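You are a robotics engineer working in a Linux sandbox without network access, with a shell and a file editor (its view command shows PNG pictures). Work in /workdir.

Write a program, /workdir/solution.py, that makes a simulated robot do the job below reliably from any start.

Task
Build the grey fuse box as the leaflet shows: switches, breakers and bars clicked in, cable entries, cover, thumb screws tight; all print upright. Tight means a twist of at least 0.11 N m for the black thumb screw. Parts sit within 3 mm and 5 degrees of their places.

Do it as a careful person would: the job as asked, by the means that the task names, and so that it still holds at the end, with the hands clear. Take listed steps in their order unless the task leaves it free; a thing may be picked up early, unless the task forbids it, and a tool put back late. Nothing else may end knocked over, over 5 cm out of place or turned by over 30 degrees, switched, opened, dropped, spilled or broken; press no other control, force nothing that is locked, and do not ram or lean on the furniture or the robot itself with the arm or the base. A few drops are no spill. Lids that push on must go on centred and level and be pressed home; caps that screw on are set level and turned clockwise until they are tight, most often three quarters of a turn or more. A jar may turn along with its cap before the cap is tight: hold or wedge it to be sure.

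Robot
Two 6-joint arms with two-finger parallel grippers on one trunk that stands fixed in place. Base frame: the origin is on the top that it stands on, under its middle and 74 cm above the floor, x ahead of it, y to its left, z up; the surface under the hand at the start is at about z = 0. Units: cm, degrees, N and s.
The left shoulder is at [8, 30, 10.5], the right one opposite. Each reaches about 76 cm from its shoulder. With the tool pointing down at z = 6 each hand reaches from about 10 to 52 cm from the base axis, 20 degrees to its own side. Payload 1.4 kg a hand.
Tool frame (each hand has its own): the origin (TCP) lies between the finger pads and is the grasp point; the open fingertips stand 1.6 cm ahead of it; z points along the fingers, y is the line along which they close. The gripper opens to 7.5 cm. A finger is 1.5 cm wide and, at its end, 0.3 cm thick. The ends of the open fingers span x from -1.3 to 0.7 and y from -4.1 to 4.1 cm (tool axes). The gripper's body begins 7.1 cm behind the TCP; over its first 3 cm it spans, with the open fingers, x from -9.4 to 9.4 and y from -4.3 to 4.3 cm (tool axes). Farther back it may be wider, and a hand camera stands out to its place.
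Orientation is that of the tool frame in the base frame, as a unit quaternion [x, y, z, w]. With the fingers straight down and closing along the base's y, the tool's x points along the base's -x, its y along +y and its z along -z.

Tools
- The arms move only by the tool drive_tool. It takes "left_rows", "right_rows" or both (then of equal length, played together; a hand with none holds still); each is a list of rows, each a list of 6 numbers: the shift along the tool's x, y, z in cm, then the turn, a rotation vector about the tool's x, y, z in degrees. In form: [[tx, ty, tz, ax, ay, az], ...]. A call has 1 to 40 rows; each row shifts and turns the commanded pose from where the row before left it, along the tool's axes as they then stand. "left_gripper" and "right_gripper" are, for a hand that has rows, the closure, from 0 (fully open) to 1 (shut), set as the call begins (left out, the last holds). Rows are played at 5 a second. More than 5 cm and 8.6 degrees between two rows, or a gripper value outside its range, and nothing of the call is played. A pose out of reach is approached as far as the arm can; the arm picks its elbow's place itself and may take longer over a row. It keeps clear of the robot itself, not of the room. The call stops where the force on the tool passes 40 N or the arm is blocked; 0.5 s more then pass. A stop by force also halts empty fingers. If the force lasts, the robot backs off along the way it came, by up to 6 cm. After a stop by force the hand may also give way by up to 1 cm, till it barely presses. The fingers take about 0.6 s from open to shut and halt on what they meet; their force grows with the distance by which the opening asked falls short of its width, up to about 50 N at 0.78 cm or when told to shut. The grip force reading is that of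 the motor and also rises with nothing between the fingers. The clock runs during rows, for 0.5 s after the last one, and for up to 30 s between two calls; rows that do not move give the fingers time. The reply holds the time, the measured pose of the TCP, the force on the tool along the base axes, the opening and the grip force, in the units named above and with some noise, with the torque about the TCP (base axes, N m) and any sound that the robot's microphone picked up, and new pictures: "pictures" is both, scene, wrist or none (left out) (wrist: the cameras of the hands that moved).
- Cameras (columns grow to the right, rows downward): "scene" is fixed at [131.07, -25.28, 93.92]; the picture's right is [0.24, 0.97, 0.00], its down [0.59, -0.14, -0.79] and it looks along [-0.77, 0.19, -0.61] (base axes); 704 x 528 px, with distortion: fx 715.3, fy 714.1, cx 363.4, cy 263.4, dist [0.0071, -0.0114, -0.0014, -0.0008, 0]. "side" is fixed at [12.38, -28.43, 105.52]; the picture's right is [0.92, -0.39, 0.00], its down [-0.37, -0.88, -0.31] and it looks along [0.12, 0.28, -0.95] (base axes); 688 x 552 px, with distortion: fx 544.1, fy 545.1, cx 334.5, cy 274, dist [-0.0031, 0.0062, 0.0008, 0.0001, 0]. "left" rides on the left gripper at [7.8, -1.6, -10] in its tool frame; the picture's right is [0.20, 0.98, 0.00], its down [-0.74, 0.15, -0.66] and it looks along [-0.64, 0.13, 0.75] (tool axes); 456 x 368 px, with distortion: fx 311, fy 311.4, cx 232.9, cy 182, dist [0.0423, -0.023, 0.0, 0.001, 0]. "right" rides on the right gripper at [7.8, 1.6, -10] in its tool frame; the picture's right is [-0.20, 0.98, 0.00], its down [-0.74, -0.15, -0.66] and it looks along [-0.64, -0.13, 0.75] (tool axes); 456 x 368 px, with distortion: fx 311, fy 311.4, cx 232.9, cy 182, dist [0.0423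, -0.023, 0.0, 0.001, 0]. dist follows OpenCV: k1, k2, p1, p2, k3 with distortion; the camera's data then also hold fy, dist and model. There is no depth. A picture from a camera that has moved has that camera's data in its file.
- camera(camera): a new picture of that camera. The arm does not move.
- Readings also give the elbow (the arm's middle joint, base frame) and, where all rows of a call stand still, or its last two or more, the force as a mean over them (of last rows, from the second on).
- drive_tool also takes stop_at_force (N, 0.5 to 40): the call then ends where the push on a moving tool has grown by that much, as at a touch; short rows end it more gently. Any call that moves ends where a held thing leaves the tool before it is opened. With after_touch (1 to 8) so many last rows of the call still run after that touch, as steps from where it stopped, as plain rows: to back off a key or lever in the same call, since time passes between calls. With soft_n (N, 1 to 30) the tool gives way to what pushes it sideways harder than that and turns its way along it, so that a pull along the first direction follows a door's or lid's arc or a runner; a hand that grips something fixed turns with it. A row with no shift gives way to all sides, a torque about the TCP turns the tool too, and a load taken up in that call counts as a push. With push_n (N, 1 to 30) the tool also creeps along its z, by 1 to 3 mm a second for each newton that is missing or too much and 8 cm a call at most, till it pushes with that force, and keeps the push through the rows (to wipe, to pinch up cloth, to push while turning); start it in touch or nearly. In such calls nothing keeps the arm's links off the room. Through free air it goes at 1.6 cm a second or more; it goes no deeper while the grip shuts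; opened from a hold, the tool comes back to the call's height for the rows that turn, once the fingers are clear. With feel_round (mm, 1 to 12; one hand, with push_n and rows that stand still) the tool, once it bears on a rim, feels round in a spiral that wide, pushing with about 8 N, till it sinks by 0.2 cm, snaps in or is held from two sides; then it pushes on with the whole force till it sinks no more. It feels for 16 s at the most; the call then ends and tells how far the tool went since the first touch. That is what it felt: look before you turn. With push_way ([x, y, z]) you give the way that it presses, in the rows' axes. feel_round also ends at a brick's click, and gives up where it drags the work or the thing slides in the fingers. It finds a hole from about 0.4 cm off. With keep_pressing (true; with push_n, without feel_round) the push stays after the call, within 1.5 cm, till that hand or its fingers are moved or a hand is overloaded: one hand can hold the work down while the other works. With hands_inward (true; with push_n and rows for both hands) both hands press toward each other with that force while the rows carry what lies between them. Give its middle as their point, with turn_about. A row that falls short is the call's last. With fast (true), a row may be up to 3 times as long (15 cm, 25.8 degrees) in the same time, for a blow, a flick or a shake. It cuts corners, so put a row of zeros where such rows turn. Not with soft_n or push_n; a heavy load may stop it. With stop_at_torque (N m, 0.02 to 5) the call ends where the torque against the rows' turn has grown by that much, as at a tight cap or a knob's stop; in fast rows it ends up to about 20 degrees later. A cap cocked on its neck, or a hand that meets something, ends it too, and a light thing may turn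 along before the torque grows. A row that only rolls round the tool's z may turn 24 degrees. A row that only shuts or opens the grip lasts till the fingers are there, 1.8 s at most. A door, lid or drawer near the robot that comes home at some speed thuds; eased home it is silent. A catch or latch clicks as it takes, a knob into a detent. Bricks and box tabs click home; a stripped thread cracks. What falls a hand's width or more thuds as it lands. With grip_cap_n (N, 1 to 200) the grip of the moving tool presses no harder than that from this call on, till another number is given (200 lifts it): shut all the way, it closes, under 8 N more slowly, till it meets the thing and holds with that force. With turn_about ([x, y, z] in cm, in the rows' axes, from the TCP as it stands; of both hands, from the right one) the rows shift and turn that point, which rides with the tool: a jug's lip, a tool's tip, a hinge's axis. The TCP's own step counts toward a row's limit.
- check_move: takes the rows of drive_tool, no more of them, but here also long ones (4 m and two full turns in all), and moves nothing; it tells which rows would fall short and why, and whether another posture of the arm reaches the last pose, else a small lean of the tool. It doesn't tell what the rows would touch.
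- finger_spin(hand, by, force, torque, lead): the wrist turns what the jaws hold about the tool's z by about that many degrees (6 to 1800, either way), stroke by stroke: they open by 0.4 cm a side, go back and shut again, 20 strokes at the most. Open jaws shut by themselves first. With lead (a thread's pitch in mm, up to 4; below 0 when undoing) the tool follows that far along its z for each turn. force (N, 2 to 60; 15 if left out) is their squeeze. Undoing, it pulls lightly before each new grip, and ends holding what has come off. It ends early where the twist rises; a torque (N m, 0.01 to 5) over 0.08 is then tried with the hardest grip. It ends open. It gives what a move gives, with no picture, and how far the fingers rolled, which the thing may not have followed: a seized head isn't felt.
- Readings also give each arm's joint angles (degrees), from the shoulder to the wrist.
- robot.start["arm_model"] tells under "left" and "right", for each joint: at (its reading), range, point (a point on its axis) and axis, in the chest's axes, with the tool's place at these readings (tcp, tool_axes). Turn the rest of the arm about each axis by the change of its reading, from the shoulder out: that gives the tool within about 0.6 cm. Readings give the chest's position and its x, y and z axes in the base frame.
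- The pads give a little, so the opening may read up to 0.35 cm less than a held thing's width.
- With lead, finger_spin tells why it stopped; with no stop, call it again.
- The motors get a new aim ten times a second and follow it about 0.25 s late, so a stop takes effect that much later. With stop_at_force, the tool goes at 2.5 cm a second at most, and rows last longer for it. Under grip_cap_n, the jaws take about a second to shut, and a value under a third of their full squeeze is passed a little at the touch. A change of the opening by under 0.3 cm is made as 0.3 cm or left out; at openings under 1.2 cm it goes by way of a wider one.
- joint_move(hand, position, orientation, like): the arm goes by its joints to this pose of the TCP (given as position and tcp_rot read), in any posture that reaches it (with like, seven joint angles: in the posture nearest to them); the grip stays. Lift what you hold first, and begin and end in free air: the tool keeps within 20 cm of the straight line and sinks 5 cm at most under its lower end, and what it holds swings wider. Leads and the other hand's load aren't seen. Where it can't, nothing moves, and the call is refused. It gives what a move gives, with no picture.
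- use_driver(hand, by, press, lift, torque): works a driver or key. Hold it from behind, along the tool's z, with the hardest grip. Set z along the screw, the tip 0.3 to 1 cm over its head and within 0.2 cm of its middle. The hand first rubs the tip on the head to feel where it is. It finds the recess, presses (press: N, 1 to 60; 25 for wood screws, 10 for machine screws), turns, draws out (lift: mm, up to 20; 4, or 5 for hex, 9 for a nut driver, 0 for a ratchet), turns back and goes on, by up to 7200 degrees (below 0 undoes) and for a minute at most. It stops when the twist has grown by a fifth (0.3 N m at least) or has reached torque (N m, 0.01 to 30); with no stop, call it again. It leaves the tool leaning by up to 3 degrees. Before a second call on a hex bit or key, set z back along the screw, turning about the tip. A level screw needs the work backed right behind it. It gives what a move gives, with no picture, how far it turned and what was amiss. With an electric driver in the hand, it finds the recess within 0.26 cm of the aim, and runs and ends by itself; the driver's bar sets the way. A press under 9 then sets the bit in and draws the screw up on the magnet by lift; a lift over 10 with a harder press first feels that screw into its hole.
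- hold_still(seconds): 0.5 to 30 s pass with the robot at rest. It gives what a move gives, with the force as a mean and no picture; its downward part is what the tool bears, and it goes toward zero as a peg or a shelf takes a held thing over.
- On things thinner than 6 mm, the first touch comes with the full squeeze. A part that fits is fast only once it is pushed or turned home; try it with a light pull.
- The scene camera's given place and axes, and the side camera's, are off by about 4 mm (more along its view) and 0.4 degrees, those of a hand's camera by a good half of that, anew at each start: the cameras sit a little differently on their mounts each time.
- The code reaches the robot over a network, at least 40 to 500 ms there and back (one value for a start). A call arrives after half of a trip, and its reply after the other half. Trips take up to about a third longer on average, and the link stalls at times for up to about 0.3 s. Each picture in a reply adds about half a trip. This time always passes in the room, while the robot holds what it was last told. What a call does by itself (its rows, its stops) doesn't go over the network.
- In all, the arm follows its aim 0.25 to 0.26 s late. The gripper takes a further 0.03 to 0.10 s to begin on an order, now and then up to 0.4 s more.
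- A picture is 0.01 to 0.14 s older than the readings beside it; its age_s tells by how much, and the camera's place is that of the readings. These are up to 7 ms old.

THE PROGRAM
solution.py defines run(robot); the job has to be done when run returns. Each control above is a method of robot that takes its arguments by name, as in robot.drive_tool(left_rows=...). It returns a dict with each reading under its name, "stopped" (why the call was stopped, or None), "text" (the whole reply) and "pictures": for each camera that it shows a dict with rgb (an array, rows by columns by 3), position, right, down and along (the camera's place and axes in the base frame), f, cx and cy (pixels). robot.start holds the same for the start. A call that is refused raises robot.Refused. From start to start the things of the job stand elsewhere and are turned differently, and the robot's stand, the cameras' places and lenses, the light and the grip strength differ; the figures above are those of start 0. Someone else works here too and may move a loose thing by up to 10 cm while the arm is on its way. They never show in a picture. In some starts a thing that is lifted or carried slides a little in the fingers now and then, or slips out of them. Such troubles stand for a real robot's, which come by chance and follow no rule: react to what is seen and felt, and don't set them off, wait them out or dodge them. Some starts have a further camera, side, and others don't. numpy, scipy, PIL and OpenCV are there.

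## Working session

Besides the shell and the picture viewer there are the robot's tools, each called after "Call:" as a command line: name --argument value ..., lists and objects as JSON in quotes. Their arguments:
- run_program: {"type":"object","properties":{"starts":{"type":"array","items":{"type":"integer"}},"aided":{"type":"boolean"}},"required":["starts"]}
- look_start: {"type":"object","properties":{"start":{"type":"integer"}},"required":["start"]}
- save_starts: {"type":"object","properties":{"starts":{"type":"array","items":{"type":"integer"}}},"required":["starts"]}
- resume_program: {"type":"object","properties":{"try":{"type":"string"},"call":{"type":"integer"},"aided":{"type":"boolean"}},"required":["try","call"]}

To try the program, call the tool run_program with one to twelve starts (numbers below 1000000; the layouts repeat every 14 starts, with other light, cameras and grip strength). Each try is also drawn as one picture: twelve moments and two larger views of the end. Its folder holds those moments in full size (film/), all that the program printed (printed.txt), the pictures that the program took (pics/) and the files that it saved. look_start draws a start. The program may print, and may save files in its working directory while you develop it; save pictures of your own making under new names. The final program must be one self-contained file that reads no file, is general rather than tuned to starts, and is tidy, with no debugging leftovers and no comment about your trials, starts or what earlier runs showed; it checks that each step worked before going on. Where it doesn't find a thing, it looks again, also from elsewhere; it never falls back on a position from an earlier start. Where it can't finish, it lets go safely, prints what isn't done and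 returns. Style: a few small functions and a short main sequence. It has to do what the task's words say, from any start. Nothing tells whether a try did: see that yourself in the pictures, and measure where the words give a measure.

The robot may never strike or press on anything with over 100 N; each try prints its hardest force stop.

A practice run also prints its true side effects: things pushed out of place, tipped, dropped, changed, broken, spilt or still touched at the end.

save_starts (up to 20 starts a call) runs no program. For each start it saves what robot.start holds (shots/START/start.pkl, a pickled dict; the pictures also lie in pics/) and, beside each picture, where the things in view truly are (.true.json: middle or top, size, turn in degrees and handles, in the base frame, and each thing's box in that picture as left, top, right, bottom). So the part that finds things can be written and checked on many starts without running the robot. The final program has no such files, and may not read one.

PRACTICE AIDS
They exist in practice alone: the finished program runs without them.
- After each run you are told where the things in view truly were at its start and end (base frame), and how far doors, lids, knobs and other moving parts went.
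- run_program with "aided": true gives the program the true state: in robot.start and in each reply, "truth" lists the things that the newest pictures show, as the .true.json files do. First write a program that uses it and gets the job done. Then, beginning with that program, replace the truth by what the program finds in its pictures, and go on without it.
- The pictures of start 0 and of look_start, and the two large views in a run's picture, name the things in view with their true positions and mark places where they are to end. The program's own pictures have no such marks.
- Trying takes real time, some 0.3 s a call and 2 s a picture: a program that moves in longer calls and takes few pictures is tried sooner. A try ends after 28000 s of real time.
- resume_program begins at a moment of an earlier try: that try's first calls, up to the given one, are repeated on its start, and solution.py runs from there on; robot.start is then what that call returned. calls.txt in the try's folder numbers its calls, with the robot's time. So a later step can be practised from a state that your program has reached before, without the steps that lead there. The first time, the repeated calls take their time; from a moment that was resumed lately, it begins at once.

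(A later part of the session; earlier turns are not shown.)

```bash
cd /workdir; cat src/d_kit.py src/e_room.py src/f_arm.py
```

```text
# ---------------------------------------------------------------- the kit
# Every model has its origin in the middle of its underside; print reads along +x with +y up.

GREY, WHITE, STEEL, BLACK = (190, 188, 180), (235, 230, 215), (225, 225, 225), (45, 45, 45)
BLUE, GREEN, YELLOW, RED = (50, 100, 200), (45, 135, 55), (230, 185, 35), (200, 40, 40)
BOARD_TOP = 1.2
POSTS = ((-9.5, -7), (9.5, 7))
SOCKETS = {BLUE: -5.8, GREEN: 2.8}


def box_solids():
    solids = [(slab(11.2, 9.2, 0, 0.4), GREY), (block(-11.5, 11.5, 9.2, 9.5, 0, 3.6), GREY),
              (block(-2.2, 2.2, -9.5, -9.2, 0, 3.6), GREY), (slab(10, 1.75, 1.3, 1.4), STEEL)]
    solids += [(slab(0.7, 0.25, 1.35, 1.41, 2.5 * k), (90, 85, 80)) for k in range(-3, 4)]
    for s, post in zip((-1, 1), POSTS):
        stop = [(s * 8.16, 1.4), (s * 9, 1.4), (s * 9, 3.7), (s * 8.45, 3.7), (s * 8.16, 3.3)]
        solids += [(block(s * 11.5, s * 11.2, -9.2, 9.2, 0, 3.6), GREY), (block(s * 5.8, s * 11.5, -9.5, -9.2, 0, 3.6), GREY),
                   (block(s * 2.2, s * 5.8, -9.5, -9.2, 0, 0.8), GREY), (prism(1, -2, 2, stop), (100, 100, 100)),
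                   (drum(0.8, 0.4, 6, *post), GREY), (drum(0.3, 5.9, 6.01, *post, sides=8), BLACK)]
        for colour, x in SOCKETS.items():
            solids += [(slab(3.85, 0.13, 0.4, 0.86, x, 6.7 + s * 0.93), colour), (slab(0.13, 0.8, 0.4, 0.86, x + s * 3.72, 6.7), colour)]
    return solids


def cover_solids():
    sign = prism(2, 2.6, 2.71, [(-1.45, -8.7), (1.45, -8.7), (0, -6.05)])
    solids = [(slab(4.5, 0.5, 2.7, 4.25, 0, -4.6), WHITE), (sign, (150, 120, 25))]
    for s, post in zip((-1, 1), POSTS):
        solids += [(block(-11.5, 11.5, s * 2.37, s * 9.5, 2.4, 2.7), WHITE), (block(s * 8.2, s * 11.5, -2.37, 2.37, 2.4, 2.7), WHITE),
                   (block(s * 11.2, s * 11.5, -9.5, 9.5, 0, 2.4), WHITE), (block(-11.2, 11.2, s * 9.2, s * 9.5, 0, 2.4), WHITE),
                   (drum(0.35, 2.6, 2.71, *post, sides=8), BLACK)]
    return solids


def module_solids(half, colour):
    solids = [(slab(half, 4.2, 0.7, 5.1), GREY), (slab(half, 2.26, 5.1, 6.95), GREY),
              (slab(half - 0.24, 0.36, 6.95, 7.56, 0, -1.1), colour), (slab(half - 0.1, 1.18, 6.85, 6.96, 0, 0.85), colour)]
    for s in (-1, 1):
        solids.append((prism(0, -half, half, [(s * 4.2, 0), (s * 4.2, 0.7), (s * 1.8, 0.7), (s * 1.8, 0.45), (s * 2.13, 0)]), GREY))
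        solids += [(drum(0.38, 5, 5.11, x, s * 3.3, 8), (150, 150, 145)) for x in ((-0.9, 0.9) if half > 1 else (0,))]
    return solids


def bar_solids(colour):
    return [(np.r_[slab(3.34, 0.54, 0, 0)[::2], slab(3.5, 0.7, 0.24, 1.8)], colour), (slab(3.3, 0.43, 1.8, 2.58), BRASS)]


def entry_solids():
    solids = [(slab(1.74, 0.22, 0, 2.8), BLACK)]
    for s in (-1, 1):
        solids.append((prism(0, -2.2, 2.2, [(s * 0.7, 0), (s * 0.7, 2.8), (s * 0.22, 2.8), (s * 0.22, 0.4), (s * 0.45, 0)]), BLACK))
        solids += [(drum(radius, s * 0.6, s * depth, x, 1.4)[:, [0, 2, 1]], colour) for x in (-1.02, 1.02)
                   for radius, depth, colour in ((0.72, 0.705, (140, 140, 135)), (0.44, 0.71, BLACK))]
    return solids


def screw_solids():
    return [(drum(1.22, 1.9, 3.1), BLACK), (drum(0.68, 1.5, 1.9), BLACK), (drum(0.24, 0, 1.5), ZINC)]


@functools.cache
def hand_shape(width, swell=0.0):
    """The gripper in its tool frame; swell fattens the fingers so that they safely hide their own edges."""
    tip, knuckle, root, slide = (1.6, -0.6, 0, 0.28), (-1.1, -3.17, 0.12, 0.76), (-4.76, -6.2, 0.29, 2.29), (-6.2, -9.4, 0.36, 2.36)
    solids = [(block(-9, 0.6, -6, 6, -8, -6.3), BLACK)]
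    for s, pair in itertools.product((-1, 1), ((tip, knuckle), (knuckle, root), ((-4.76, -9.4, 0.29, 2.29), slide))):
        corners = [(x, s * (width / 2 + y), z + swell) for z, back, inner, outer in pair
                   for x in (0.59 + swell, back - swell) for y in (inner - swell, outer + 2 * swell)]
        solids.append((np.array(corners), BLACK))
    return Shape(solids)


def tilted(axis, *tilts):
    return turn(axis, np.array(tilts))


class Kind:
    """A sort of part.

    models: its solids in each colour; signs: the hues and attitudes to look for; flip: the axis of a half turn that hardly shows;
    twins: how many turns about z leave it the same; faces: closing axis and extent of what the fingers may pinch;
    rests: attitudes to put it down in, from which it may rock upright; way_in: the point from which it is lowered into its seat;
    forces: the push that seats it, or several for a part that is pressed ever harder till it clicks."""

    def __init__(self, name, count, models, signs=(), flip=None, twins=1, faces=(), rests=(), way_in=3 * Z, forces=(14, 24, 34), spacing=0.3):
        self.name, self.count, self.signs, self.faces = name, count, signs, faces
        self.rests, self.way_in, self.forces, self.clicks = rests, way_in, forces, len(forces) > 1
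        self.shapes = {colour: Shape(solids, spacing) for colour, solids in models.items()}
        self.shape = next(iter(self.shapes.values()))
        middle = pose(place=self.shape.centre)
        self.flips = [pose()] + ([] if flip is None else [middle @ pose(turn(flip, 180)) @ inv(middle)])
        self.twins = pose(turn(Z, np.arange(twins) * 360 / twins))


def module_kind(name, count, half, colours):
    signs = {Hue.PALE: tilted(Y, 90)} | {hue_of(colour).item(): tilted(Y, 0) for colour in colours}
    faces = [(1, slab(half, 2.26, 5.1, 6.95)), (2, slab(half, 1.1, 0.7, 6.96, 0, 0.6))] + [(2, slab(half, 0.9, 0, 5.11, 0, y)) for y in (-3.3, 3.3)]
    return Kind(name, count, {colour: module_solids(half, colour) for colour in colours}, signs, flip=Z,
                faces=faces, rests=tilted(Y, 0, 90, -90), way_in=(1, 0, 3.8))


def bar_kind(name, colour):
    faces = [(0, slab(3.5, 0.7, 0.24, 1.8)), (1, slab(1.5, 0.7, 0.6, 1.8)), (1, slab(1.5, 0.43, 1.8, 2.58)), (2, slab(1.5, 0.43, 0, 2.58))]
    return Kind(name, 1, {colour: bar_solids(colour)}, {hue_of(colour).item(): tilted(X, 0, 90)}, twins=2,
                faces=faces, rests=tilted(X, 10, -10, 90, -90), way_in=1.5 * Z, spacing=0.25)


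BOX = Kind("box", 1, {GREY: box_solids()}, spacing=0.4)
COVER = Kind("cover", 1, {WHITE: cover_solids()}, {Hue.PALE: tilted(X, 0)}, flip=Z,
             faces=[(1, slab(1.5, 0.5, 2.7, 4.25, 0, -4.6))], rests=tilted(X, 0), forces=(14,), spacing=0.4)
SWITCH = module_kind("switch", 2, 1.75, (RED, BLACK))
BREAKER = module_kind("breaker", 5, 0.85, (BLUE, YELLOW))
BARS = {BLUE: bar_kind("neutral bar", BLUE), GREEN: bar_kind("earth bar", GREEN)}
ENTRY = Kind("cable entry", 2, {BLACK: entry_solids()}, {Hue.DARK: np.r_[tilted(X, 0, 90), tilted(Y, 20, 90)]}, flip=X, twins=2,
             faces=[(0, slab(2.2, 0.7, 0, 2.8)), (1, slab(1.5, 0.7, 1, 2.8)), (2, slab(1.5, 0.7, 0, 2.8))],
             rests=tilted(X, 10, -10, 90, -90), way_in=3.7 * Z, forces=(20,), spacing=0.2)
SCREW = Kind("thumb screw", 2, {BLACK: screw_solids()}, {Hue.DARK: tilted(X, 0, 61, 93, 140, 180)}, twins=12,
             faces=[(0, slab(1.2, 0.4, 1.9, 3.1)), (0, slab(0.24, 0.3, 0, 1.5))], rests=tilted(X, 61, 93), way_in=2 * Z, forces=(), spacing=0.15)
HOLES = ((29.8, -10.7), (35.3, -10.7))
BOARD = Shape([(slab(38, 14, -BOARD_TOP, 0), WOOD), (slab(4.7, 2, 0, 1.8, 32.55, -10.7), WOOD)]
              + [(drum(0.36, 1.7, 1.81, *hole, sides=8), BLACK) for hole in HOLES], 0.6)
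STAND = Shape([(drum(radius, 0, height), BLACK) for radius, height in ((5.2, 5), (4.2, 11), (2.5, 60))]
              + [(solid, BLACK) for y in (-30, 30) for solid in (drum(4.3, 0, 16, 6, y), slab(4, 10.3, 0, 1, 6.3, y))], 5)

# ---------------------------------------------------------------- keeping clear

def skin(corners, spacing):
    """Points spread over the surface of a convex solid."""
    cloud = [corners]
    for a, b, c in corners[ConvexHull(corners).simplices]:
        count = int(2 * max(norm(b - a), norm(c - a)) / spacing) + 1
        u, v = np.triu_indices(count + 1)
        cloud.append(a + np.outer(u, b - a) / count + np.outer(count - v, c - a) / count)
    cloud = np.concatenate(cloud)
    return np.r_[corners, cloud[np.unique(np.round(cloud / spacing), axis=0, return_index=True)[1]]]


@functools.cache
def hand_cloud(side, width, spacing=1.0):
    """Surface points of a gripper and its camera; the bulky parts carry a margin."""
    eye = -1.6 if side == "left" else 1.6
    fingers = [skin(corners, spacing * (0.3 if corners[:, 2].max() > 1 else 0.6)) for corners, _ in hand_shape(width).solids[1:]]
    bulk = (block(-9.6, 1, -4.7, 4.7, -10, -6.2), drum(3.4, -20, -10, -4.4), slab(2.5, 2.3, -13.5, -8.3, 8, eye), block(-3, 7, -2, 2, -14, -11))
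    return np.concatenate(fingers + [skin(corners, spacing) for corners in bulk])


NO_LOAD = np.zeros((0, 3))
WRIST_CLOUD = np.r_[skin(drum(3.6, -10.5, 3.5)[:, ::-1], 1.5), skin(slab(4, 4.5, -11, 0), 2.0)]


def arm_cloud(arm, q, width, load=NO_LOAD):
    """Surface points of the wrist, the hand and its load, for one or many sets of joint angles."""
    _, wrist, tool = links(arm.shoulder, q)
    cloud = np.r_[hand_cloud(arm.side, width), load]
    return np.concatenate([carry(tool, cloud), carry(wrist, WRIST_CLOUD)], -2)


def folds_up(arm, q):
    """Whether the hand or its camera comes near the arm's own links."""
    elbow, wrist, tool = links(arm.shoulder, q)
    points = carry(tool, np.array([[8, 0, -11], [0, 0, 0], [-8, 0, -7], [0, 5, -6], [0, -5, -6]]))
    near = False
    for start, end, keep in ((arm.shoulder, elbow, 7.0), (elbow, carry(wrist, -WRIST * Z), 6.0)):
        way, away = (end - start)[..., None, :], points - start[..., None, :]
        share = np.clip((away * way).sum(-1) / norm(way) ** 2, 0, 1)
        near = near | (norm(away - share[..., None] * way).min(-1) < keep)
    return near


class Relief:
    """A height map of the bench with the given (shape, pose) items on it."""
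    CELL, CORNER, SIZE = 0.2, np.array([-20, -70]), np.array([500, 700])
    MARGINS = (0.1, 0.2, 0.4, 0.6, 1.0, 2.0)

    def __init__(self, items, height=0):
        self.height = np.zeros(self.SIZE, np.float32) + height
        for shape, place in items:
            cells, tops = self.stamp(shape, place.round(3).tobytes())
            self.height[cells] = np.maximum(self.height[cells], tops)
        discs = [cv2.getStructuringElement(cv2.MORPH_ELLIPSE, (2 * int(margin / self.CELL + 0.01) + 1,) * 2) for margin in self.MARGINS]
        self.layers = np.array([cv2.dilate(self.height, disc).ravel() + np.float32(margin) for margin, disc in zip(self.MARGINS, discs)])

    @classmethod
    @functools.lru_cache(60)
    def stamp(cls, shape, place):
        place = np.frombuffer(place).reshape(4, 4)
        cells = cls.cells(carry(place, shape.corners))
        window = tuple(slice(low, high + 1) for low, high in zip(cells.min(0), cells.max(0)))
        spots = (np.moveaxis(np.mgrid[window], 0, -1) + 0.5) * cls.CELL + cls.CORNER
        tops = [99 - cast([(shape, place)], np.c_[row, np.full(len(row), 99)], np.tile(-Z, (len(row), 1)))[0] for row in spots]
        return window, np.float32(tops)

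    @classmethod
    def cells(cls, points):
        return np.clip(((points[..., :2] - cls.CORNER) / cls.CELL).astype(int), 0, cls.SIZE - 1)

    def under(self, points):
        cells = self.cells(points)
        return self.height[cells[..., 0], cells[..., 1]]

    def gap(self, points):
        """How far some points are above what lies under them or right beside them."""
        cells = self.cells(points)
        return (points[:, 2] - self.layers[2, cells[:, 0] * self.SIZE[1] + cells[:, 1]]).min() + self.MARGINS[2]

    def room(self, clouds):
        """The widest of the margins that each cloud of points keeps; 0 where it touches."""
        cells = self.cells(clouds)
        index = cells[..., 0] * self.SIZE[1] + cells[..., 1]
        return np.r_[0, self.MARGINS][(self.layers.take(index, 1) < np.float32(clouds[..., 2])).all(-1).sum(0)]


def posture(arm, tool):
    """Joint angles for a tool pose; where the wrist cannot bend so far, the hand leans outward about its tip."""
    axis = np.cross(tool[:3, 3] - arm.shoulder, Z)
    q = joints(arm.shoulder, pose(turn(axis / norm(axis), np.arange(0, 60, 1.5)) @ tool[:3, :3], tool[:3, 3]))
    spare = slack(q - arm.offsets)
    return np.clip(q[np.minimum(spare, 2).argmax()], JOINT_MIN + arm.offsets, JOINT_MAX + arm.offsets)


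def raised(arm, q, height):
    return posture(arm, shift(z=height) @ forward(arm.shoulder, q))


def sweep(arm, start, goal, step=4.0):
    """Postures from start (left out) to goal, each a row's length from the one before."""
    move = twist(inv(forward(arm.shoulder, np.linspace(start, goal, 9)[:-1])) @ forward(arm.shoulder, np.linspace(start, goal, 9)[1:]))
    count = int(8 * max(norm(move[:, :3]).max() / step, norm(move[:, 3:]).max() / 8.2)) + 1
    return np.linspace(start, goal, count + 1)[1:]


def route(arm, start, goal, relief, width, load):
    """A way between two postures that rises just enough to pass over everything."""
    def room(path):
        return (relief.room(arm_cloud(arm, path, width, load)) * ~folds_up(arm, path)).min()

    def ladder(q):
        rungs = [(0, q, 2.0)]
        for height in (2, 4, 6, 9, 12, 16):
            rungs.append((height, raised(arm, q, height), min(rungs[-1][2], room(raised(arm, q, height)[None]))))
        return rungs

    best = 0, None, None
    for up, down in sorted(itertools.product(ladder(start), ladder(goal)), key=lambda pair: pair[0][0] + pair[1][0]):
        free = room(np.r_[[up[1]], sweep(arm, up[1], down[1], 2.0)])
        merit = free * (down[2] > 0) * (1 if up[2] else 0.04)
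        if merit > best[0]:
            best = merit, up, down
        if merit >= 2:
            break
    merit, up, down = best
    if not merit:
        raise Trouble("no clear way for the arm")
    legs = [(start, up[1], 2.5)] * (up[0] > 0) + [(up[1], down[1], 4.0)] + [(down[1], goal, 2.5)] * (down[0] > 0)
    return np.concatenate([sweep(arm, *leg) for leg in legs])


def viewpoints(arm, target, distance, relief, earlier=()):
    """Clear postures from which the hand camera shows a point above the fingers: steeply, and unlike earlier views."""
    heading = np.degrees(np.arctan2(*(target - arm.shoulder)[1::-1]))
    choices = itertools.product(range(-135, 136, 15), range(-30, 61, 6), (-30, -15, 0, 15, 30), (0.85, 1, 1.2), (-0.3, 0, 0.3))
    spin, lean, roll, scale, aside = np.array(list(choices)).T
    axes = turn(Z, heading) @ turn(X, roll) @ turn(Y, 180 - lean) @ turn(Z, spin)
    ray = (axes @ arm.mount[:3, :3] @ (np.outer(aside, X) + (0, -0.25, 1))[..., None])[..., 0]
    ray /= norm(ray)[:, None]
    q = joints(arm.shoulder, pose(axes, target - axes @ arm.mount[:3, 3] - distance * scale[:, None] * ray))
    cost = np.degrees(np.arccos(-ray[:, 2])) + 0.15 * np.abs(q - arm.q).max(1) + 0.1 * np.abs(roll) + 60 * (np.abs(scale - 1) + np.abs(aside))
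    for view in earlier:
        cost += 3 * np.maximum(0, 35 - np.degrees(np.arccos(np.minimum(ray @ (target - view.eye) / norm(target - view.eye), 1))))
    usable = (slack(q - arm.offsets) > 4) & ~folds_up(arm, q)
    for index in np.argsort(cost):
        if usable[index] and relief.room(arm_cloud(arm, q[index], OPENING)) >= 2 and arm.may_take([q[index]]):
            yield q[index]

# ---------------------------------------------------------------- arms

def between(start, goal, step=3.0, sweep=7.0):
    """Poses on the straight way from start (left out) to goal."""
    way, swing = goal[:3, 3] - start[:3, 3], angles(goal[:3, :3] @ start[:3, :3].T)
    count = int(max(norm(way) / step, norm(swing) / sweep)) + 1
    share = np.arange(1, count + 1) / count
    return pose(turn(swing, share) @ start[:3, :3], start[:3, 3] + share[:, None] * way)


HOME = {"left": np.array([20, -25, 105, 70, 0, 0]), "right": np.array([-20, -25, 105, 70, 0, 0])}


class Arm:
    """One arm with its gripper and camera. Its poses are true ones: the readings, corrected by calibration."""

    def __init__(self, robot, side):
        self.robot, self.side = robot, side
        self.offsets, self.shoulder, self.snapped = np.zeros(6), SHOULDER[side], False
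        self.take(robot.start)
        self.first = self.reading
        picture = robot.start["pictures"][side]
        axes = Rotation.from_matrix(np.transpose([picture[key] for key in ("right", "down", "along")])).as_matrix()
        self.mount = inv(self.read) @ pose(axes, picture["position"])
        view = View(picture, self)
        view.hand = hand_shape(self.width), self.read
        (fingers,), _ = fit([view], view.hand, [], (0.3,) * 3 + (0.1,) * 3, (30, 20, 12, 8, 5, 3, 2))
        self.mount = inv(fingers) @ view.camera

    def take(self, reply):
        self.reply, self.snapped = reply, self.snapped or "snap" in reply["text"]
        self.read = pose(Rotation.from_quat(reply[self.side + "_tcp_rot"]).as_matrix(), reply[self.side + "_position"])
        self.reading = joints(SHOULDER[self.side], self.read)
        self.width = round(reply[self.side + "_gripper_width"], 1)
        self.force = np.array(reply[self.side + "_ft_force"])

    def adjust(self, errors):
        """Takes on six joint offsets, and the shift of the tool from its reading at the start."""
        self.offsets = errors[:6]
        swing = forward(np.zeros(3), self.first + self.offsets) - forward(np.zeros(3), self.first)
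        self.shoulder = SHOULDER[self.side] + errors[6:] - swing[:3, 3]

    @property
    def q(self):
        return self.reading + self.offsets

    @property
    def tool(self):
        return forward(self.shoulder, self.q)

    def rows(self, path, limits=(4.9, 8.5)):
        aims = [self.read] + [forward(SHOULDER[self.side], joints(self.shoulder, at) - self.offsets) for at in path]
        aims = [self.read] + [aim for a, b in zip(aims, aims[1:]) for aim in between(a, b, *limits)]
        return [twist(inv(a) @ b).tolist() for a, b in zip(aims, aims[1:])]

    def may_take(self, postures):
        """Whether the robot finds some postures clear of its own body."""
        way = np.r_[np.linspace(self.q, HOME[self.side], 4)[1:], np.linspace(HOME[self.side], raised(self, postures[0], 6), 5)[1:], postures]
        rows = self.rows(forward(self.shoulder, way), (400, 400))
        return "robot's body" not in self.robot.check_move(**{self.side + "_rows": rows})["text"]

    def play(self, path, opening=None, rest=0, **options):
        """Moves the tool through a list of poses, starting from where it is."""
        rows = self.rows(path) + [[0.0] * 6] * rest
        if opening is not None:
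            options[self.side + "_gripper"] = float(np.clip(1 - opening / OPENING, 0, 1))
        for first in range(0, len(rows), 40):
            self.take(self.robot.drive_tool(**{self.side + "_rows": rows[first:first + 40]}, **options))
            if "left the tool" in self.reply["text"]:
                raise Trouble("a part slipped from the fingers")
            if self.reply["stopped"]:
                break
        return self.reply

    def line(self, goal, step=3.0, **options):
        return self.play(between(self.tool, goal, step), **options)

    def steer(self, goal, within=0.12, give=1.1):
        """Goes to a pose in short steps, each from where the tool has got to; tells whether the way was free.

        Where the joints fall ever farther behind, something is in the way, and the arm eases off."""
        goal, strain = forward(self.shoulder, posture(self, goal)), np.zeros(6)
        for _ in range(len(between(self.tool, goal, 0.8)) + 3):
            aim = between(self.tool, goal, 0.8)[0]
            if "would meet" in self.play([aim])["text"]:
                raise Trouble("the hand is too near the robot's body")
            strain += joints(self.shoulder, aim) - self.q
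            eased, miss = forward(self.shoulder, self.q - strain), twist(inv(goal) @ self.tool)
            if norm(miss[:3]) < within and norm(miss[3:]) < 8 * within:
                break
            if norm((eased - self.tool)[:3, 3]) > give:
                self.line(eased)
                return False
        return True

    def push(self, point, force):
        """Presses straight down at a point, then eases off. Each joint is strained by its own share, so the hand does not tilt."""
        levers = (carry(forward(self.shoulder, self.q + 0.01 * np.eye(6)), carry(inv(self.tool), point)) - point) / np.radians(0.01)
        strain = np.linspace(0, 1.6 * force + 6, 16)[1:, None] * (levers @ -Z) / STIFFNESS
        return self.play(forward(self.shoulder, self.offsets + np.clip(self.reading + strain, JOINT_MIN, JOINT_MAX)), stop_at_force=force)

    def grip(self, opening, **options):
        return self.play([], opening, rest=3, **options)

    def travel(self, goal, relief, load=NO_LOAD, opening=None):
        """Goes to a posture. Fingers that are to narrow do so at the start, fingers that are to open wait for the end."""
        width = self.width if opening is None else min(round(opening, 1), self.width)
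        try:
            way = route(self, self.q, goal, relief, width, load)
        except Trouble:
            way = np.concatenate([route(self, *leg, relief, width, load) for leg in ((self.q, HOME[self.side]), (HOME[self.side], goal))])
        if self.play(forward(self.shoulder, way), opening if width < self.width else None)["stopped"]:
            raise Trouble(f"the {self.side} arm was stopped: {self.reply['stopped']}")
        if opening is not None and opening > self.width + 0.15:
            self.grip(opening)

    def look(self):
        reply = self.robot.camera(camera=self.side)
        self.snapped |= "snap" in reply["text"]
        return View(reply["pictures"][self.side], self)
```

```bash
cd /workdir; cat src/g_bench.py src/h_plan.py
```

```text
# ---------------------------------------------------------------- what lies on the bench

ARM_ERRORS = np.repeat((0.6, 3, 0.25), 3)
NUDGES = pose(place=0.5 * np.r_[[0 * Z], np.eye(3), -np.eye(3)])


class Part:
    def __init__(self, kind, colour, place, score=0.0):
        self.kind, self.colour, self.pose, self.score, self.failures = kind, colour, place, score, 0

    @property
    def item(self):
        return self.kind.shapes[self.colour], self.pose

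    @property
    def centre(self):
        return carry(self.pose, self.kind.shape.centre)

    def level(self):
        """Stands the part flat on the board."""
        self.pose = pose(turn(Z, angles(self.pose[:3, :3])[2]), (*self.pose[:2, 3], BOARD_TOP))

    def drop(self, relief):
        """Lets the part come down on what lies under it."""
        self.pose = shift(z=-max(relief.gap(carry(self.pose, self.kind.shape.points)), -0.8)) @ self.pose


def overlap(item, other):
    """The share of an item's core that lies inside another item."""
    core = (item[0].points[::5] + item[0].centre) / 2
    return (other[0].distance(carry(inv(other[1]) @ item[1], core)) < 0).mean()


def identify(views, kind, place, others, spread=(1.5, 1.5, 0.35, 6, 6, 10)):
    """Fits a part from a first guess, and picks the colour and the way round that suit the pictures best."""
    first = np.clip((0.1 * kind.shape.radius + 0.4 * len(views) - 0.2) * views[-1].focal[0] / views[-1].depth(place[:3, 3]), 5, 16).round()
    places, edges = fit(views, (kind.shape, place), others, spread, (first, 0.5 * first + 2, 4, 3, 2))
    choices = [Part(kind, next(iter(kind.shapes)), places[-1])]
    for flip in kind.flips * (edges > 0.3):
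        agreement, colour = max((hue_agreement(views, shape, places @ flip, others), colour) for colour, shape in kind.shapes.items())
        fitted, edges = fit(views, (kind.shapes[colour], places[-1] @ flip), others, spread, (6, 4, 2))
        choices.append(Part(kind, colour, fitted[-1], edges * agreement))
    return max(choices, key=lambda part: part.score)


def patches(evidence, size, least):
    """Pixels amid the patches of about this radius, the densest first."""
    density = cv2.blur(cv2.blur(np.float32(evidence > 0), (int(size) + 1,) * 2), (int(size / 2) + 1,) * 2)
    while density.max() > least:
        pixel = np.array(cv2.minMaxLoc(density)[3])
        cv2.circle(density, pixel, int(1.3 * size), 0, -1)
        yield pixel


def silhouette_matches(view, evidence, pixel, solids, places):
    """How well the solids cover a patch and no more in each of many poses, with the best shift in pixels for each."""
    outlines = [view.pixels(carry(places, corners)) - pixel for corners in solids]
    zoom = 14 / max(np.abs(spots).max() for spots in outlines)
    window = cv2.warpAffine(evidence, np.c_[3 * zoom * np.eye(2), 76 - 3 * zoom * pixel], (153, 153))
    windows = np.lib.stride_tricks.sliding_window_view(cv2.resize(window, (51, 51), interpolation=cv2.INTER_AREA), (33, 33))
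    kernels = []
    for index in range(len(places)):
        mask = painted([49 + 3 * zoom * spots[index] for spots in outlines], (99, 99)).astype(np.float32)
        ring = cv2.dilate(mask, np.ones((11, 11))) - mask
        kernels.append(cv2.resize(6 * mask / mask.sum() - 3 * ring / ring.sum(), (33, 33), interpolation=cv2.INTER_AREA))
    scores = np.reshape(kernels, (len(places), -1)) @ windows.reshape(19 * 19, -1).T
    return scores.max(1), (np.transpose(divmod(scores.argmax(1), 19))[:, ::-1] - 9) / zoom


def guesses(view, kind, hue, known, ground):
    """For each patch of one hue: how well a part of this kind would explain it, and the likeliest poses."""
    solids = next(found for shape in kind.shapes.values() if (found := [c for c, colour in shape.solids if hue_of(colour) == hue]))
    mark = (np.concatenate(solids).min(0) + np.concatenate(solids).max(0)) / 2
    radius = norm(np.concatenate(solids) - mark).max()
    evidence = np.float32(np.where(view.hue == hue, 1, -1) * (1 - cv2.dilate(view.silhouette(known + [view.hand]), np.ones((5, 5)))))
    attitudes = (turn(Z, np.arange(0, 360, 10 if radius < 9 else 5))[:, None] @ kind.signs[hue]).reshape(-1, 3, 3)
    above = -carry(pose(attitudes), kind.shape.corners - mark)[..., 2].min(1, keepdims=True)

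    def placed(pixels):
        spots = view.at_height(pixels, above + BOARD_TOP)
        return pose(attitudes, view.at_height(pixels, above + ground(spots)[:, None])) @ pose(place=-mark)

    least_density, least_match = (0.04, -0.15) if hue > Hue.DARK else (0.12, 0.3)
    for pixel in patches(evidence, radius * view.focal[0] / max(view.eye[2] - 4, 8), least_density):
        spot = view.at_height(pixel, 3)
        if (np.abs(spot[:2] - (31, 2)) < (28, 45)).all() and norm(spot - view.eye) < 42:
            scores, shifts = silhouette_matches(view, evidence, pixel, solids, placed(pixel))
            if scores.max() > least_match:
                pixel = pixel + shifts[scores.argmax()]
                scores, shifts = silhouette_matches(view, evidence, pixel, solids, placed(pixel))
                places, best = placed(pixel + shifts), []
                for index in np.argsort(-scores)[:110 if kind is SCREW else 40]:
                    if len(best) < 5 and all(norm(angles(attitudes[other].T @ attitudes[index] @ kind.twins[:, :3, :3])).min() > 25 for other in best):
                        best.append(index)
                yield SimpleNamespace(match=scores.max(), view=view, kind=kind, places=places[best], spot=carry(places[best[0]], kind.shape.centre))


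def box_guesses(view):
    """Poses of the box that would explain a blue and a green patch as its two sockets."""
    def middles(mask):
        outlines, _ = cv2.findContours(cv2.dilate(np.uint8(mask), np.ones((3, 3))), cv2.RETR_EXTERNAL, cv2.CHAIN_APPROX_SIMPLE)
        frames = [cv2.minAreaRect(np.float32(view.at_height(spots[:, 0], 2)[:, :2])) for spots in outlines]
        return [np.r_[middle, BOARD_TOP] for middle, size, _ in frames if 4 < max(size) < 10]

    for blue, green in itertools.product(middles(view.tone[..., 1] < -0.15), middles((view.tone[..., 2] > 0.22) & (view.tone[..., 1] < 0.4))):
        if abs(norm(green - blue) - (SOCKETS[GREEN] - SOCKETS[BLUE])) < 2:
            yaw = np.degrees(np.arctan2(*(green - blue)[1::-1]))
            yield pose(turn(Z, yaw), (blue + green) / 2) @ shift(-np.mean(list(SOCKETS.values())), -6.7)


def solve_offsets(arms, sightings):
    """Sets the joint offsets that make the sightings of the box agree best; gives the box's pose."""
    seen = {arm: [(view.reading, inv(view.tool) @ place) for view, place in sightings if view.arm is arm] for arm in arms}
    if not all(seen.values()):
        raise Trouble("the fuse box is not in sight")

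    def misses(x):
        out = []
        for arm, errors in zip(arms, x[3:].reshape(-1, 9)):
            arm.adjust(errors)
            readings, places = map(np.array, zip(*seen[arm]))
            error = twist(inv(box(x)) @ forward(arm.shoulder, readings + arm.offsets) @ places)
            out += [(error / np.repeat((0.12, 0.25), 3)).ravel(), errors / ARM_ERRORS]
        return np.concatenate(out)

    def box(x):
        return pose(turn(Z, x[2]), (x[0], x[1], BOARD_TOP))

    best = max(sightings, key=lambda pair: pair[0].shows((BOX.shape, pair[1])))[1]
    x = least_squares(misses, np.r_[best[:2, 3], angles(best[:3, :3])[2], np.zeros(18)], loss="soft_l1").x
    misses(x)
    if np.abs(x[3:].reshape(-1, 9) / ARM_ERRORS).max() > 5:
        raise Trouble("the sightings of the fuse box disagree")
    return box(x)


def calibrate(arms, views):
    """Finds the box and calibrates the arms on all the views that show it."""
    def sightings(starts, spread):
        fits = [(view, identify([view], BOX, place, [], spread)) for view, place in starts if view.shows((BOX.shape, place)) > 0.3]
        return [(view, part.pose) for view, part in fits if part.score > 0.42]

    starts = [(view, place) for view in views for place in box_guesses(view)]
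    for spread in ((3, 3, 3, 6, 6, 6), (1, 1, 1, 2, 2, 2)):
        box = solve_offsets(arms, sightings(starts, spread))
        for view in views:
            view.aim()
        starts = [(view, box) for view in views]
    return box


def far_wall(views, box):
    """Heights for what stands behind the board, such as the leaflet: it is wherever no bare wood was seen."""
    spots = np.dstack([np.moveaxis(np.indices(Relief.SIZE), 0, -1) * Relief.CELL + Relief.CORNER, np.zeros(Relief.SIZE)])
    free = (carry(inv(box), spots)[..., 1] < 14) | (np.abs(spots[..., 1]) > 38)
    for view in views:
        wood = cv2.erode(np.uint8((view.hue == Hue.WOOD) & (view.fingers == 0)), np.ones((7, 7)))
        free |= cv2.remap(wood, np.float32(view.pixels(spots)), None, cv2.INTER_NEAREST) > 0
    wall = cv2.morphologyEx(np.uint8(~free), cv2.MORPH_OPEN, cv2.getStructuringElement(cv2.MORPH_ELLIPSE, (45, 45)))
    return np.minimum(4 * Relief.CELL * cv2.distanceTransform(wall, cv2.DIST_L2, 3), 27)


class Bench:
    """The box with what is mounted in it, and the loose parts as they were last seen."""

    def __init__(self, box, views):
        self.box, self.parts, self.mounted = Part(BOX, GREY, box), [], []
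        self.ground = Relief([(BOARD, box)])
        self.surroundings = np.maximum(self.ground.height, far_wall(views, box))

    def relief(self, without=None):
        return Relief(self.items(without), self.surroundings)

    def items(self, without=None):
        return [(STAND, pose())] + [part.item for part in [self.box] + self.parts if part is not without]

    def missing(self, kind):
        return kind.count - sum(part.kind is kind for part in self.parts + self.mounted)

    def join(self, part, seat):
        """Makes a part one with the box."""
        self.parts.remove(part)
        self.mounted.append(part)
        solids = self.box.kind.shape.solids + [(carry(seat, corners), colour) for corners, colour in part.item[0].solids]
        self.box.kind = Kind(BOX.name, 1, {GREY: solids}, spacing=0.5)

    def has_room(self, kind, place):
        """Whether a part of this kind is missing, and would not lie inside another here."""
        return self.missing(kind) > 0 and not any(overlap((kind.shape, place), item) > 0.1 for item in self.items())

    def hover(self, part, relief):
        """How far a part would float above whatever can bear it; negative if it would sink into the ground."""
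        points = carry(part.pose, part.kind.shape.points)
        inner = points + (part.centre - points) * (0.15, 0.15, 0)
        sunk, borne = ((inner[:, 2] - below.under(inner)).min() for below in (self.ground, relief))
        return sunk if sunk < 0 else max(0, min(self.ground.gap(points), borne))

    def judge(self, views, kind, places, without=None, **options):
        """Parts fitted from some guesses, the likeliest first; one that would hover in the air is less likely."""
        others, relief = self.items(without), self.relief(without)
        found = [identify(views, kind, place, others, **options) for place in places]
        for part in found:
            part.score *= np.exp(-max(0, abs(self.hover(part, relief) + 0.4) - 0.7) ** 2 / 0.7)
        return sorted(found, key=lambda part: -part.score)

    def confirm(self, views, view, kind, places):
        """The best of some guesses at a part, judged in the view they come from and in the best other one."""
        tries = self.judge([view], kind, places)
        best, good = tries[0], [part.pose for part in tries if part.score > max(0.3, 0.7 * tries[0].score)]
        best.score *= 0.75 * min(1, view.shows(best.item) + 0.2)
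        witness = max((other for other in views if other is not view), default=None, key=lambda other: other.shows(best.item) - norm(other.eye - best.centre) / 60)
        if witness and witness.shows(best.item) + view.shows(best.item) > 1.2:
            best = max([best] + self.judge([witness, view], kind, good), key=lambda part: part.score)
        return best

    def review(self, views, part):
        """The likeliest account of a part in close views: where it was, a little beside that, or lying in another way."""
        kind, spread = part.kind, (1, 1, 0.4, 6, 6, 10)
        best, = self.judge(views, kind, [part.pose], part, spread=spread)
        if best.score < 0.75:
            starts = list(NUDGES @ part.pose)
            for view, hue in itertools.product(views, kind.signs):
                for lead in guesses(view, kind, hue, self.items(part), self.relief(part).under):
                    starts += list(lead.places) * int(norm(lead.spot - part.centre) < 2 + kind.shape.radius / 2)
            best = self.judge(views, kind, starts, part, spread=spread)[0]
        return best

    def gone(self, views):
        """The loose parts that should show plainly in the views, and do not."""
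        def absent(view, part):
            votes = (view.hue_votes((part.item[0], place), self.items(part)).sum(1) for place in NUDGES @ part.pose)
            return all(good < 0.25 * total - 25 for good, total in votes)

        clear = {part: [view for view in views if view.shows(part.item) > 0.9 and norm(view.eye - part.centre) < 36] for part in self.parts}
        return [part for part in self.parts if clear[part] and all(absent(view, part) for view in clear[part])]

    def search(self, views):
        """Adds the missing parts that the views show: clear cases at once, doubtful ones at the end."""
        doubtful, ground = [], self.relief() if self.mounted else self.ground
        for hue, *kinds in SIGNS:
            leads = [lead for kind in kinds if self.missing(kind) for view in views for lead in guesses(view, kind, hue, self.items(), ground.under)]
            leads.sort(key=lambda lead: 0.2 * (abs(lead.spot[1] - self.box.pose[1, 3]) > 38) + (lead.spot[2] > 12) - lead.match)
            for _ in range(20):
                leads = [lead for lead in leads if self.has_room(lead.kind, lead.places[0])]
                here = [lead for lead in leads if norm((lead.spot - leads[0].spot)[:2]) < 2.2]
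                leads = [lead for lead in leads if norm((lead.spot - leads[0].spot)[:2]) >= 2.2]
                found = [part for kind in kinds for part in self.follow_up(views, [lead for lead in here if lead.kind is kind])]
                self.admit(found, 0.55)
                doubtful += found
        self.admit(doubtful, 0.3)

    def follow_up(self, views, leads):
        for least, lead in zip((-1, 0.15, 1), leads):
            part = self.confirm(views, lead.view, lead.kind, lead.places)
            DEBUG.append((lead.view, part, lead.match))
            yield part
            if not least < part.score < 0.55:
                break

    def admit(self, parts, least):
        for part in sorted(parts, key=lambda part: -part.score):
            if part.score > least and part not in self.parts and self.has_room(part.kind, part.pose):
                self.parts.append(part)

DEBUG = []
SIGNS = ((Hue.PALE, COVER), (Hue.RED, SWITCH), (Hue.YELLOW, BREAKER), (Hue.BLUE, BREAKER), (Hue.DARK, SWITCH), (Hue.PALE, SWITCH, BREAKER),
         (Hue.GREEN, BARS[GREEN]), (Hue.BLUE, BARS[BLUE]), (Hue.DARK, ENTRY, SCREW))

# ---------------------------------------------------------------- planning grips

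PAD = np.array([(x, 0, z) for z in np.arange(1.5, -0.6, -0.2) for x in np.arange(0.5, -1.3, -0.2) if x > z - 2.2])
BACK_OFF = 4.5


@functools.cache
def grips(kind):
    """The ways to pinch a part: tool poses in its frame, their widths, and how poor a hold each is."""
    found = []
    for axis, face in kind.faces:
        middle, size, flat = face.mean(0), np.ptp(face, axis=0), np.arange(3) != axis
        fingers = np.concatenate([skin(corners, 0.3) for corners, _ in hand_shape(size[axis] + 0.3).solids[1:]])
        fingers = fingers[fingers[:, 2] > -3]
        for spin, roll in itertools.product(range(0, 360, 10), (0, 180)):
            square = pose(np.roll(np.eye(3), axis - 1, 0) @ turn(Y, spin) @ turn(Z, roll), middle)
            for aside, back in itertools.product((-0.3, 0.1, 0.5), (0.2, 0.7, 1.2, 1.45)):
                frame = square @ shift(aside, 0, -back)
                pad = (carry(frame, PAD) - middle)[:, flat]
                pad = pad[(np.abs(pad) < size[flat] / 2).all(1)]
                if len(pad) >= 12 and kind.shape.distance(carry(frame, fingers)).min() > 0.1:
                    found.append((frame, size[axis], 25 / len(pad) + 0.5 * norm(pad.mean(0))))
    return tuple(map(np.array, zip(*found)))


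def resting(kind, attitudes, spots):
    """Poses in which a part stands on the ground with its middle over the spots."""
    corners = carry(pose(attitudes), kind.shape.corners - kind.shape.centre)
    return pose(attitudes, spots - corners[..., 2].min(-1)[..., None] * Z) @ pose(place=-kind.shape.centre)


def parks(bench, relief, kind):
    """Poses in which a part can be put down on level, free ground."""
    x, y = np.indices(Relief.SIZE) * Relief.CELL + Relief.CORNER[:, None, None]
    free = (relief.height < bench.ground.height + 0.1) & (x > 11) & (x < 52) & (np.abs(y - bench.box.pose[1, 3]) < 37)
    space = Relief.CELL * sum(cv2.distanceTransform(np.uint8(free & (np.abs(relief.height - level) < 0.1)), cv2.DIST_L2, 5) for level in (0, BOARD_TOP))
    attitudes = (turn(Z, np.arange(0, 360, 30 if len(kind.twins) != 2 else 20))[:, None] @ kind.rests).reshape(-1, 3, 3)
    attitudes = attitudes[:len(attitudes) // 2] if len(kind.twins) == 2 else attitudes
    places, unused = [], np.minimum(space, kind.shape.radius + 2) - norm(np.dstack([x, y]) - np.random.uniform((20, -30), (45, 40))) / 50
    while unused.max() > 2:
        cell = np.unravel_index(unused.argmax(), Relief.SIZE)
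        unused[norm(np.dstack([x - x[cell], y - y[cell]])) < 7] = 0
        poses = resting(kind, attitudes, np.array([x[cell], y[cell], relief.height[cell]]))
        cells = Relief.cells(carry(poses, kind.shape.points[::3]))
        places += list(poses[space[cells[..., 0], cells[..., 1]].min(1) > 1])
    return places


def holds(arm, relief, tools, widths, lift, seating):
    """Which of some tool poses an arm could take, how awkward each is, and a first idea of the play it has.

    One camera measures distance badly, so at a seat it has to look down steeply."""
    steep = -tools[:, 2, :3] @ arm.mount[:3, 2]
    chosen = np.flatnonzero((tools[:, 2, 2] < -0.4) & (np.abs(tools[:, 2, 1]) < 0.45) & (steep > 0.45 * seating - 0.1 * (not seating)))
    tools = tools[chosen]
    q = joints(arm.shoulder, np.array([tools, tools @ shift(z=-1.5), pose(place=lift) @ tools]))
    spare = slack(q - arm.offsets).min(0) * ~folds_up(arm, q[0]) - 2
    chosen, tools, spare = chosen[spare > 0], tools[spare > 0], spare[spare > 0]
    play = np.zeros(len(chosen))
    for width in np.unique(widths[chosen]):
        play[widths[chosen] == width] = relief.room(carry(tools[widths[chosen] == width], hand_cloud(arm.side, round(width + 0.5, 1), 9)))
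    cost = 6 / (spare + 2) + 3 * (1 + tools[:, 2, 2]) + 3 * np.abs(tools[:, 2, 1]) + 1.5 * (1 - steep[chosen])
    return chosen[play > 0], cost[play > 0], np.minimum(play[play > 0], 0.4)


def finger_room(arm, relief, item, tool, width):
    """The play that the hand has on its way to a grip and in it, and the opening that gives the most."""
    q = np.array([posture(arm, tool @ shift(z=-back)) for back in (0, 2, BACK_OFF)])

    def play(opening):
        clouds = arm_cloud(arm, q, opening)
        return min(relief.room(clouds).min(), 2 * item[0].distance(carry(inv(item[1]), clouds[0])).min(), (opening - width) / 2)

    best, opening = max((play(opening), opening) for opening in np.minimum(width + np.array([0.5, 1.2, 2.2]), OPENING).round(1))
    best = min(best, relief.room(arm_cloud(arm, q[0], round(width - 0.2, 1))))
    return best if best > 0 and arm.may_take([q[2], q[0], posture(arm, tool @ shift(z=0.7))]) else 0, opening


def plan(bench, arms, part, seats, failed, holder=None):
    """The cheapest chain of grips that takes a part to a seat, by way of places to put it down.

    Places and grips are the nodes of a graph, whose links are checked closely only once they lie on the best path.
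    The first grip may be askew: the part then rights itself between the closing fingers.
    Tool poses like those that have failed are shunned."""
    kind, relief = part.kind, bench.relief(part)
    frames, widths, poorness = grips(kind)
    starts = [(place, skew) for place in part.pose @ kind.twins for skew in range(-30, 31, 10) if not holder]
    if holder:
        frames, widths, poorness = np.r_[frames, [inv(part.pose) @ holder.tool]], np.r_[widths, holder.width + 0.2], np.r_[poorness, 1]
    places, links = [(seat, 0) for seat in seats] + starts + [(park, 0) for park in parks(bench, relief, kind)], []

    def tools(at, grip=slice(None)):
        return places[at][0] @ frames[grip] @ (pose(turn(X, places[at][1]), Z) @ shift(z=-1))

    for (at, (place, skew)), (side, arm) in itertools.product(enumerate(places), enumerate(arms)):
        chosen, cost, play = holds(arm, relief, tools(at), widths, place[:3, :3] @ kind.way_in if at < len(seats) else Z, at < len(seats))
        for tool in failed:
            unlike = twist(inv(tool) @ tools(at, chosen)) / np.repeat((2, 25), 3) if len(chosen) else np.zeros((0, 6))
            cost += 4 * np.exp(-norm(unlike) ** 2)
        links.append([at + 0 * chosen, len(places) + side * len(frames) + chosen, cost + poorness[chosen] + (skew / 8) ** 2, play])
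    at, node, cost, play = map(np.concatenate, zip(*links))
    sources = [len(places) + (arms.index(holder) + 1) * len(frames) - 1] if holder else len(seats) + np.arange(len(starts))
    checked = {}
    while True:
        weights = 1 + (cost + 0.3 / (play + 1e-9)) * np.where(at < len(seats), 2, 1)
        graph = coo_matrix((weights, (at, node)), (len(places) + len(arms) * len(frames),) * 2)
        total, onward, _ = csgraph.dijkstra(graph, False, range(len(seats)), True, limit=1e3, min_only=True)
        path = [min(sources, key=total.__getitem__)]
        if total[path[0]] == np.inf:
            raise Trouble(f"no way to take the {kind.name} to its place")
        while path[-1] >= len(seats):
            path.append(onward[path[-1]])
        chain = [np.flatnonzero((at == min(ends)) & (node == max(ends)))[0] for ends in zip(path, path[1:])]
        if checked.keys() >= set(chain):
            DEBUG.append((len(places), len(at), len(checked), total[path[0]]))
            DEBUG.append([checked[link] for link in chain])
            return checked[chain[0]]
        for link in set(chain) - checked.keys():
            side, grip = divmod(node[link] - len(places), len(frames))
            hold = checked[link] = SimpleNamespace(arm=arms[side], place=places[at[link]][0], tool=tools(at[link], grip), grip=frames[grip],
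                                                   width=widths[grip], seat=at[link] < len(seats), skew=places[at[link]][1])
            play[link], hold.opening = finger_room(hold.arm, relief, (kind.shape, hold.place), hold.tool, hold.width)
            hold.play = play[link]
```

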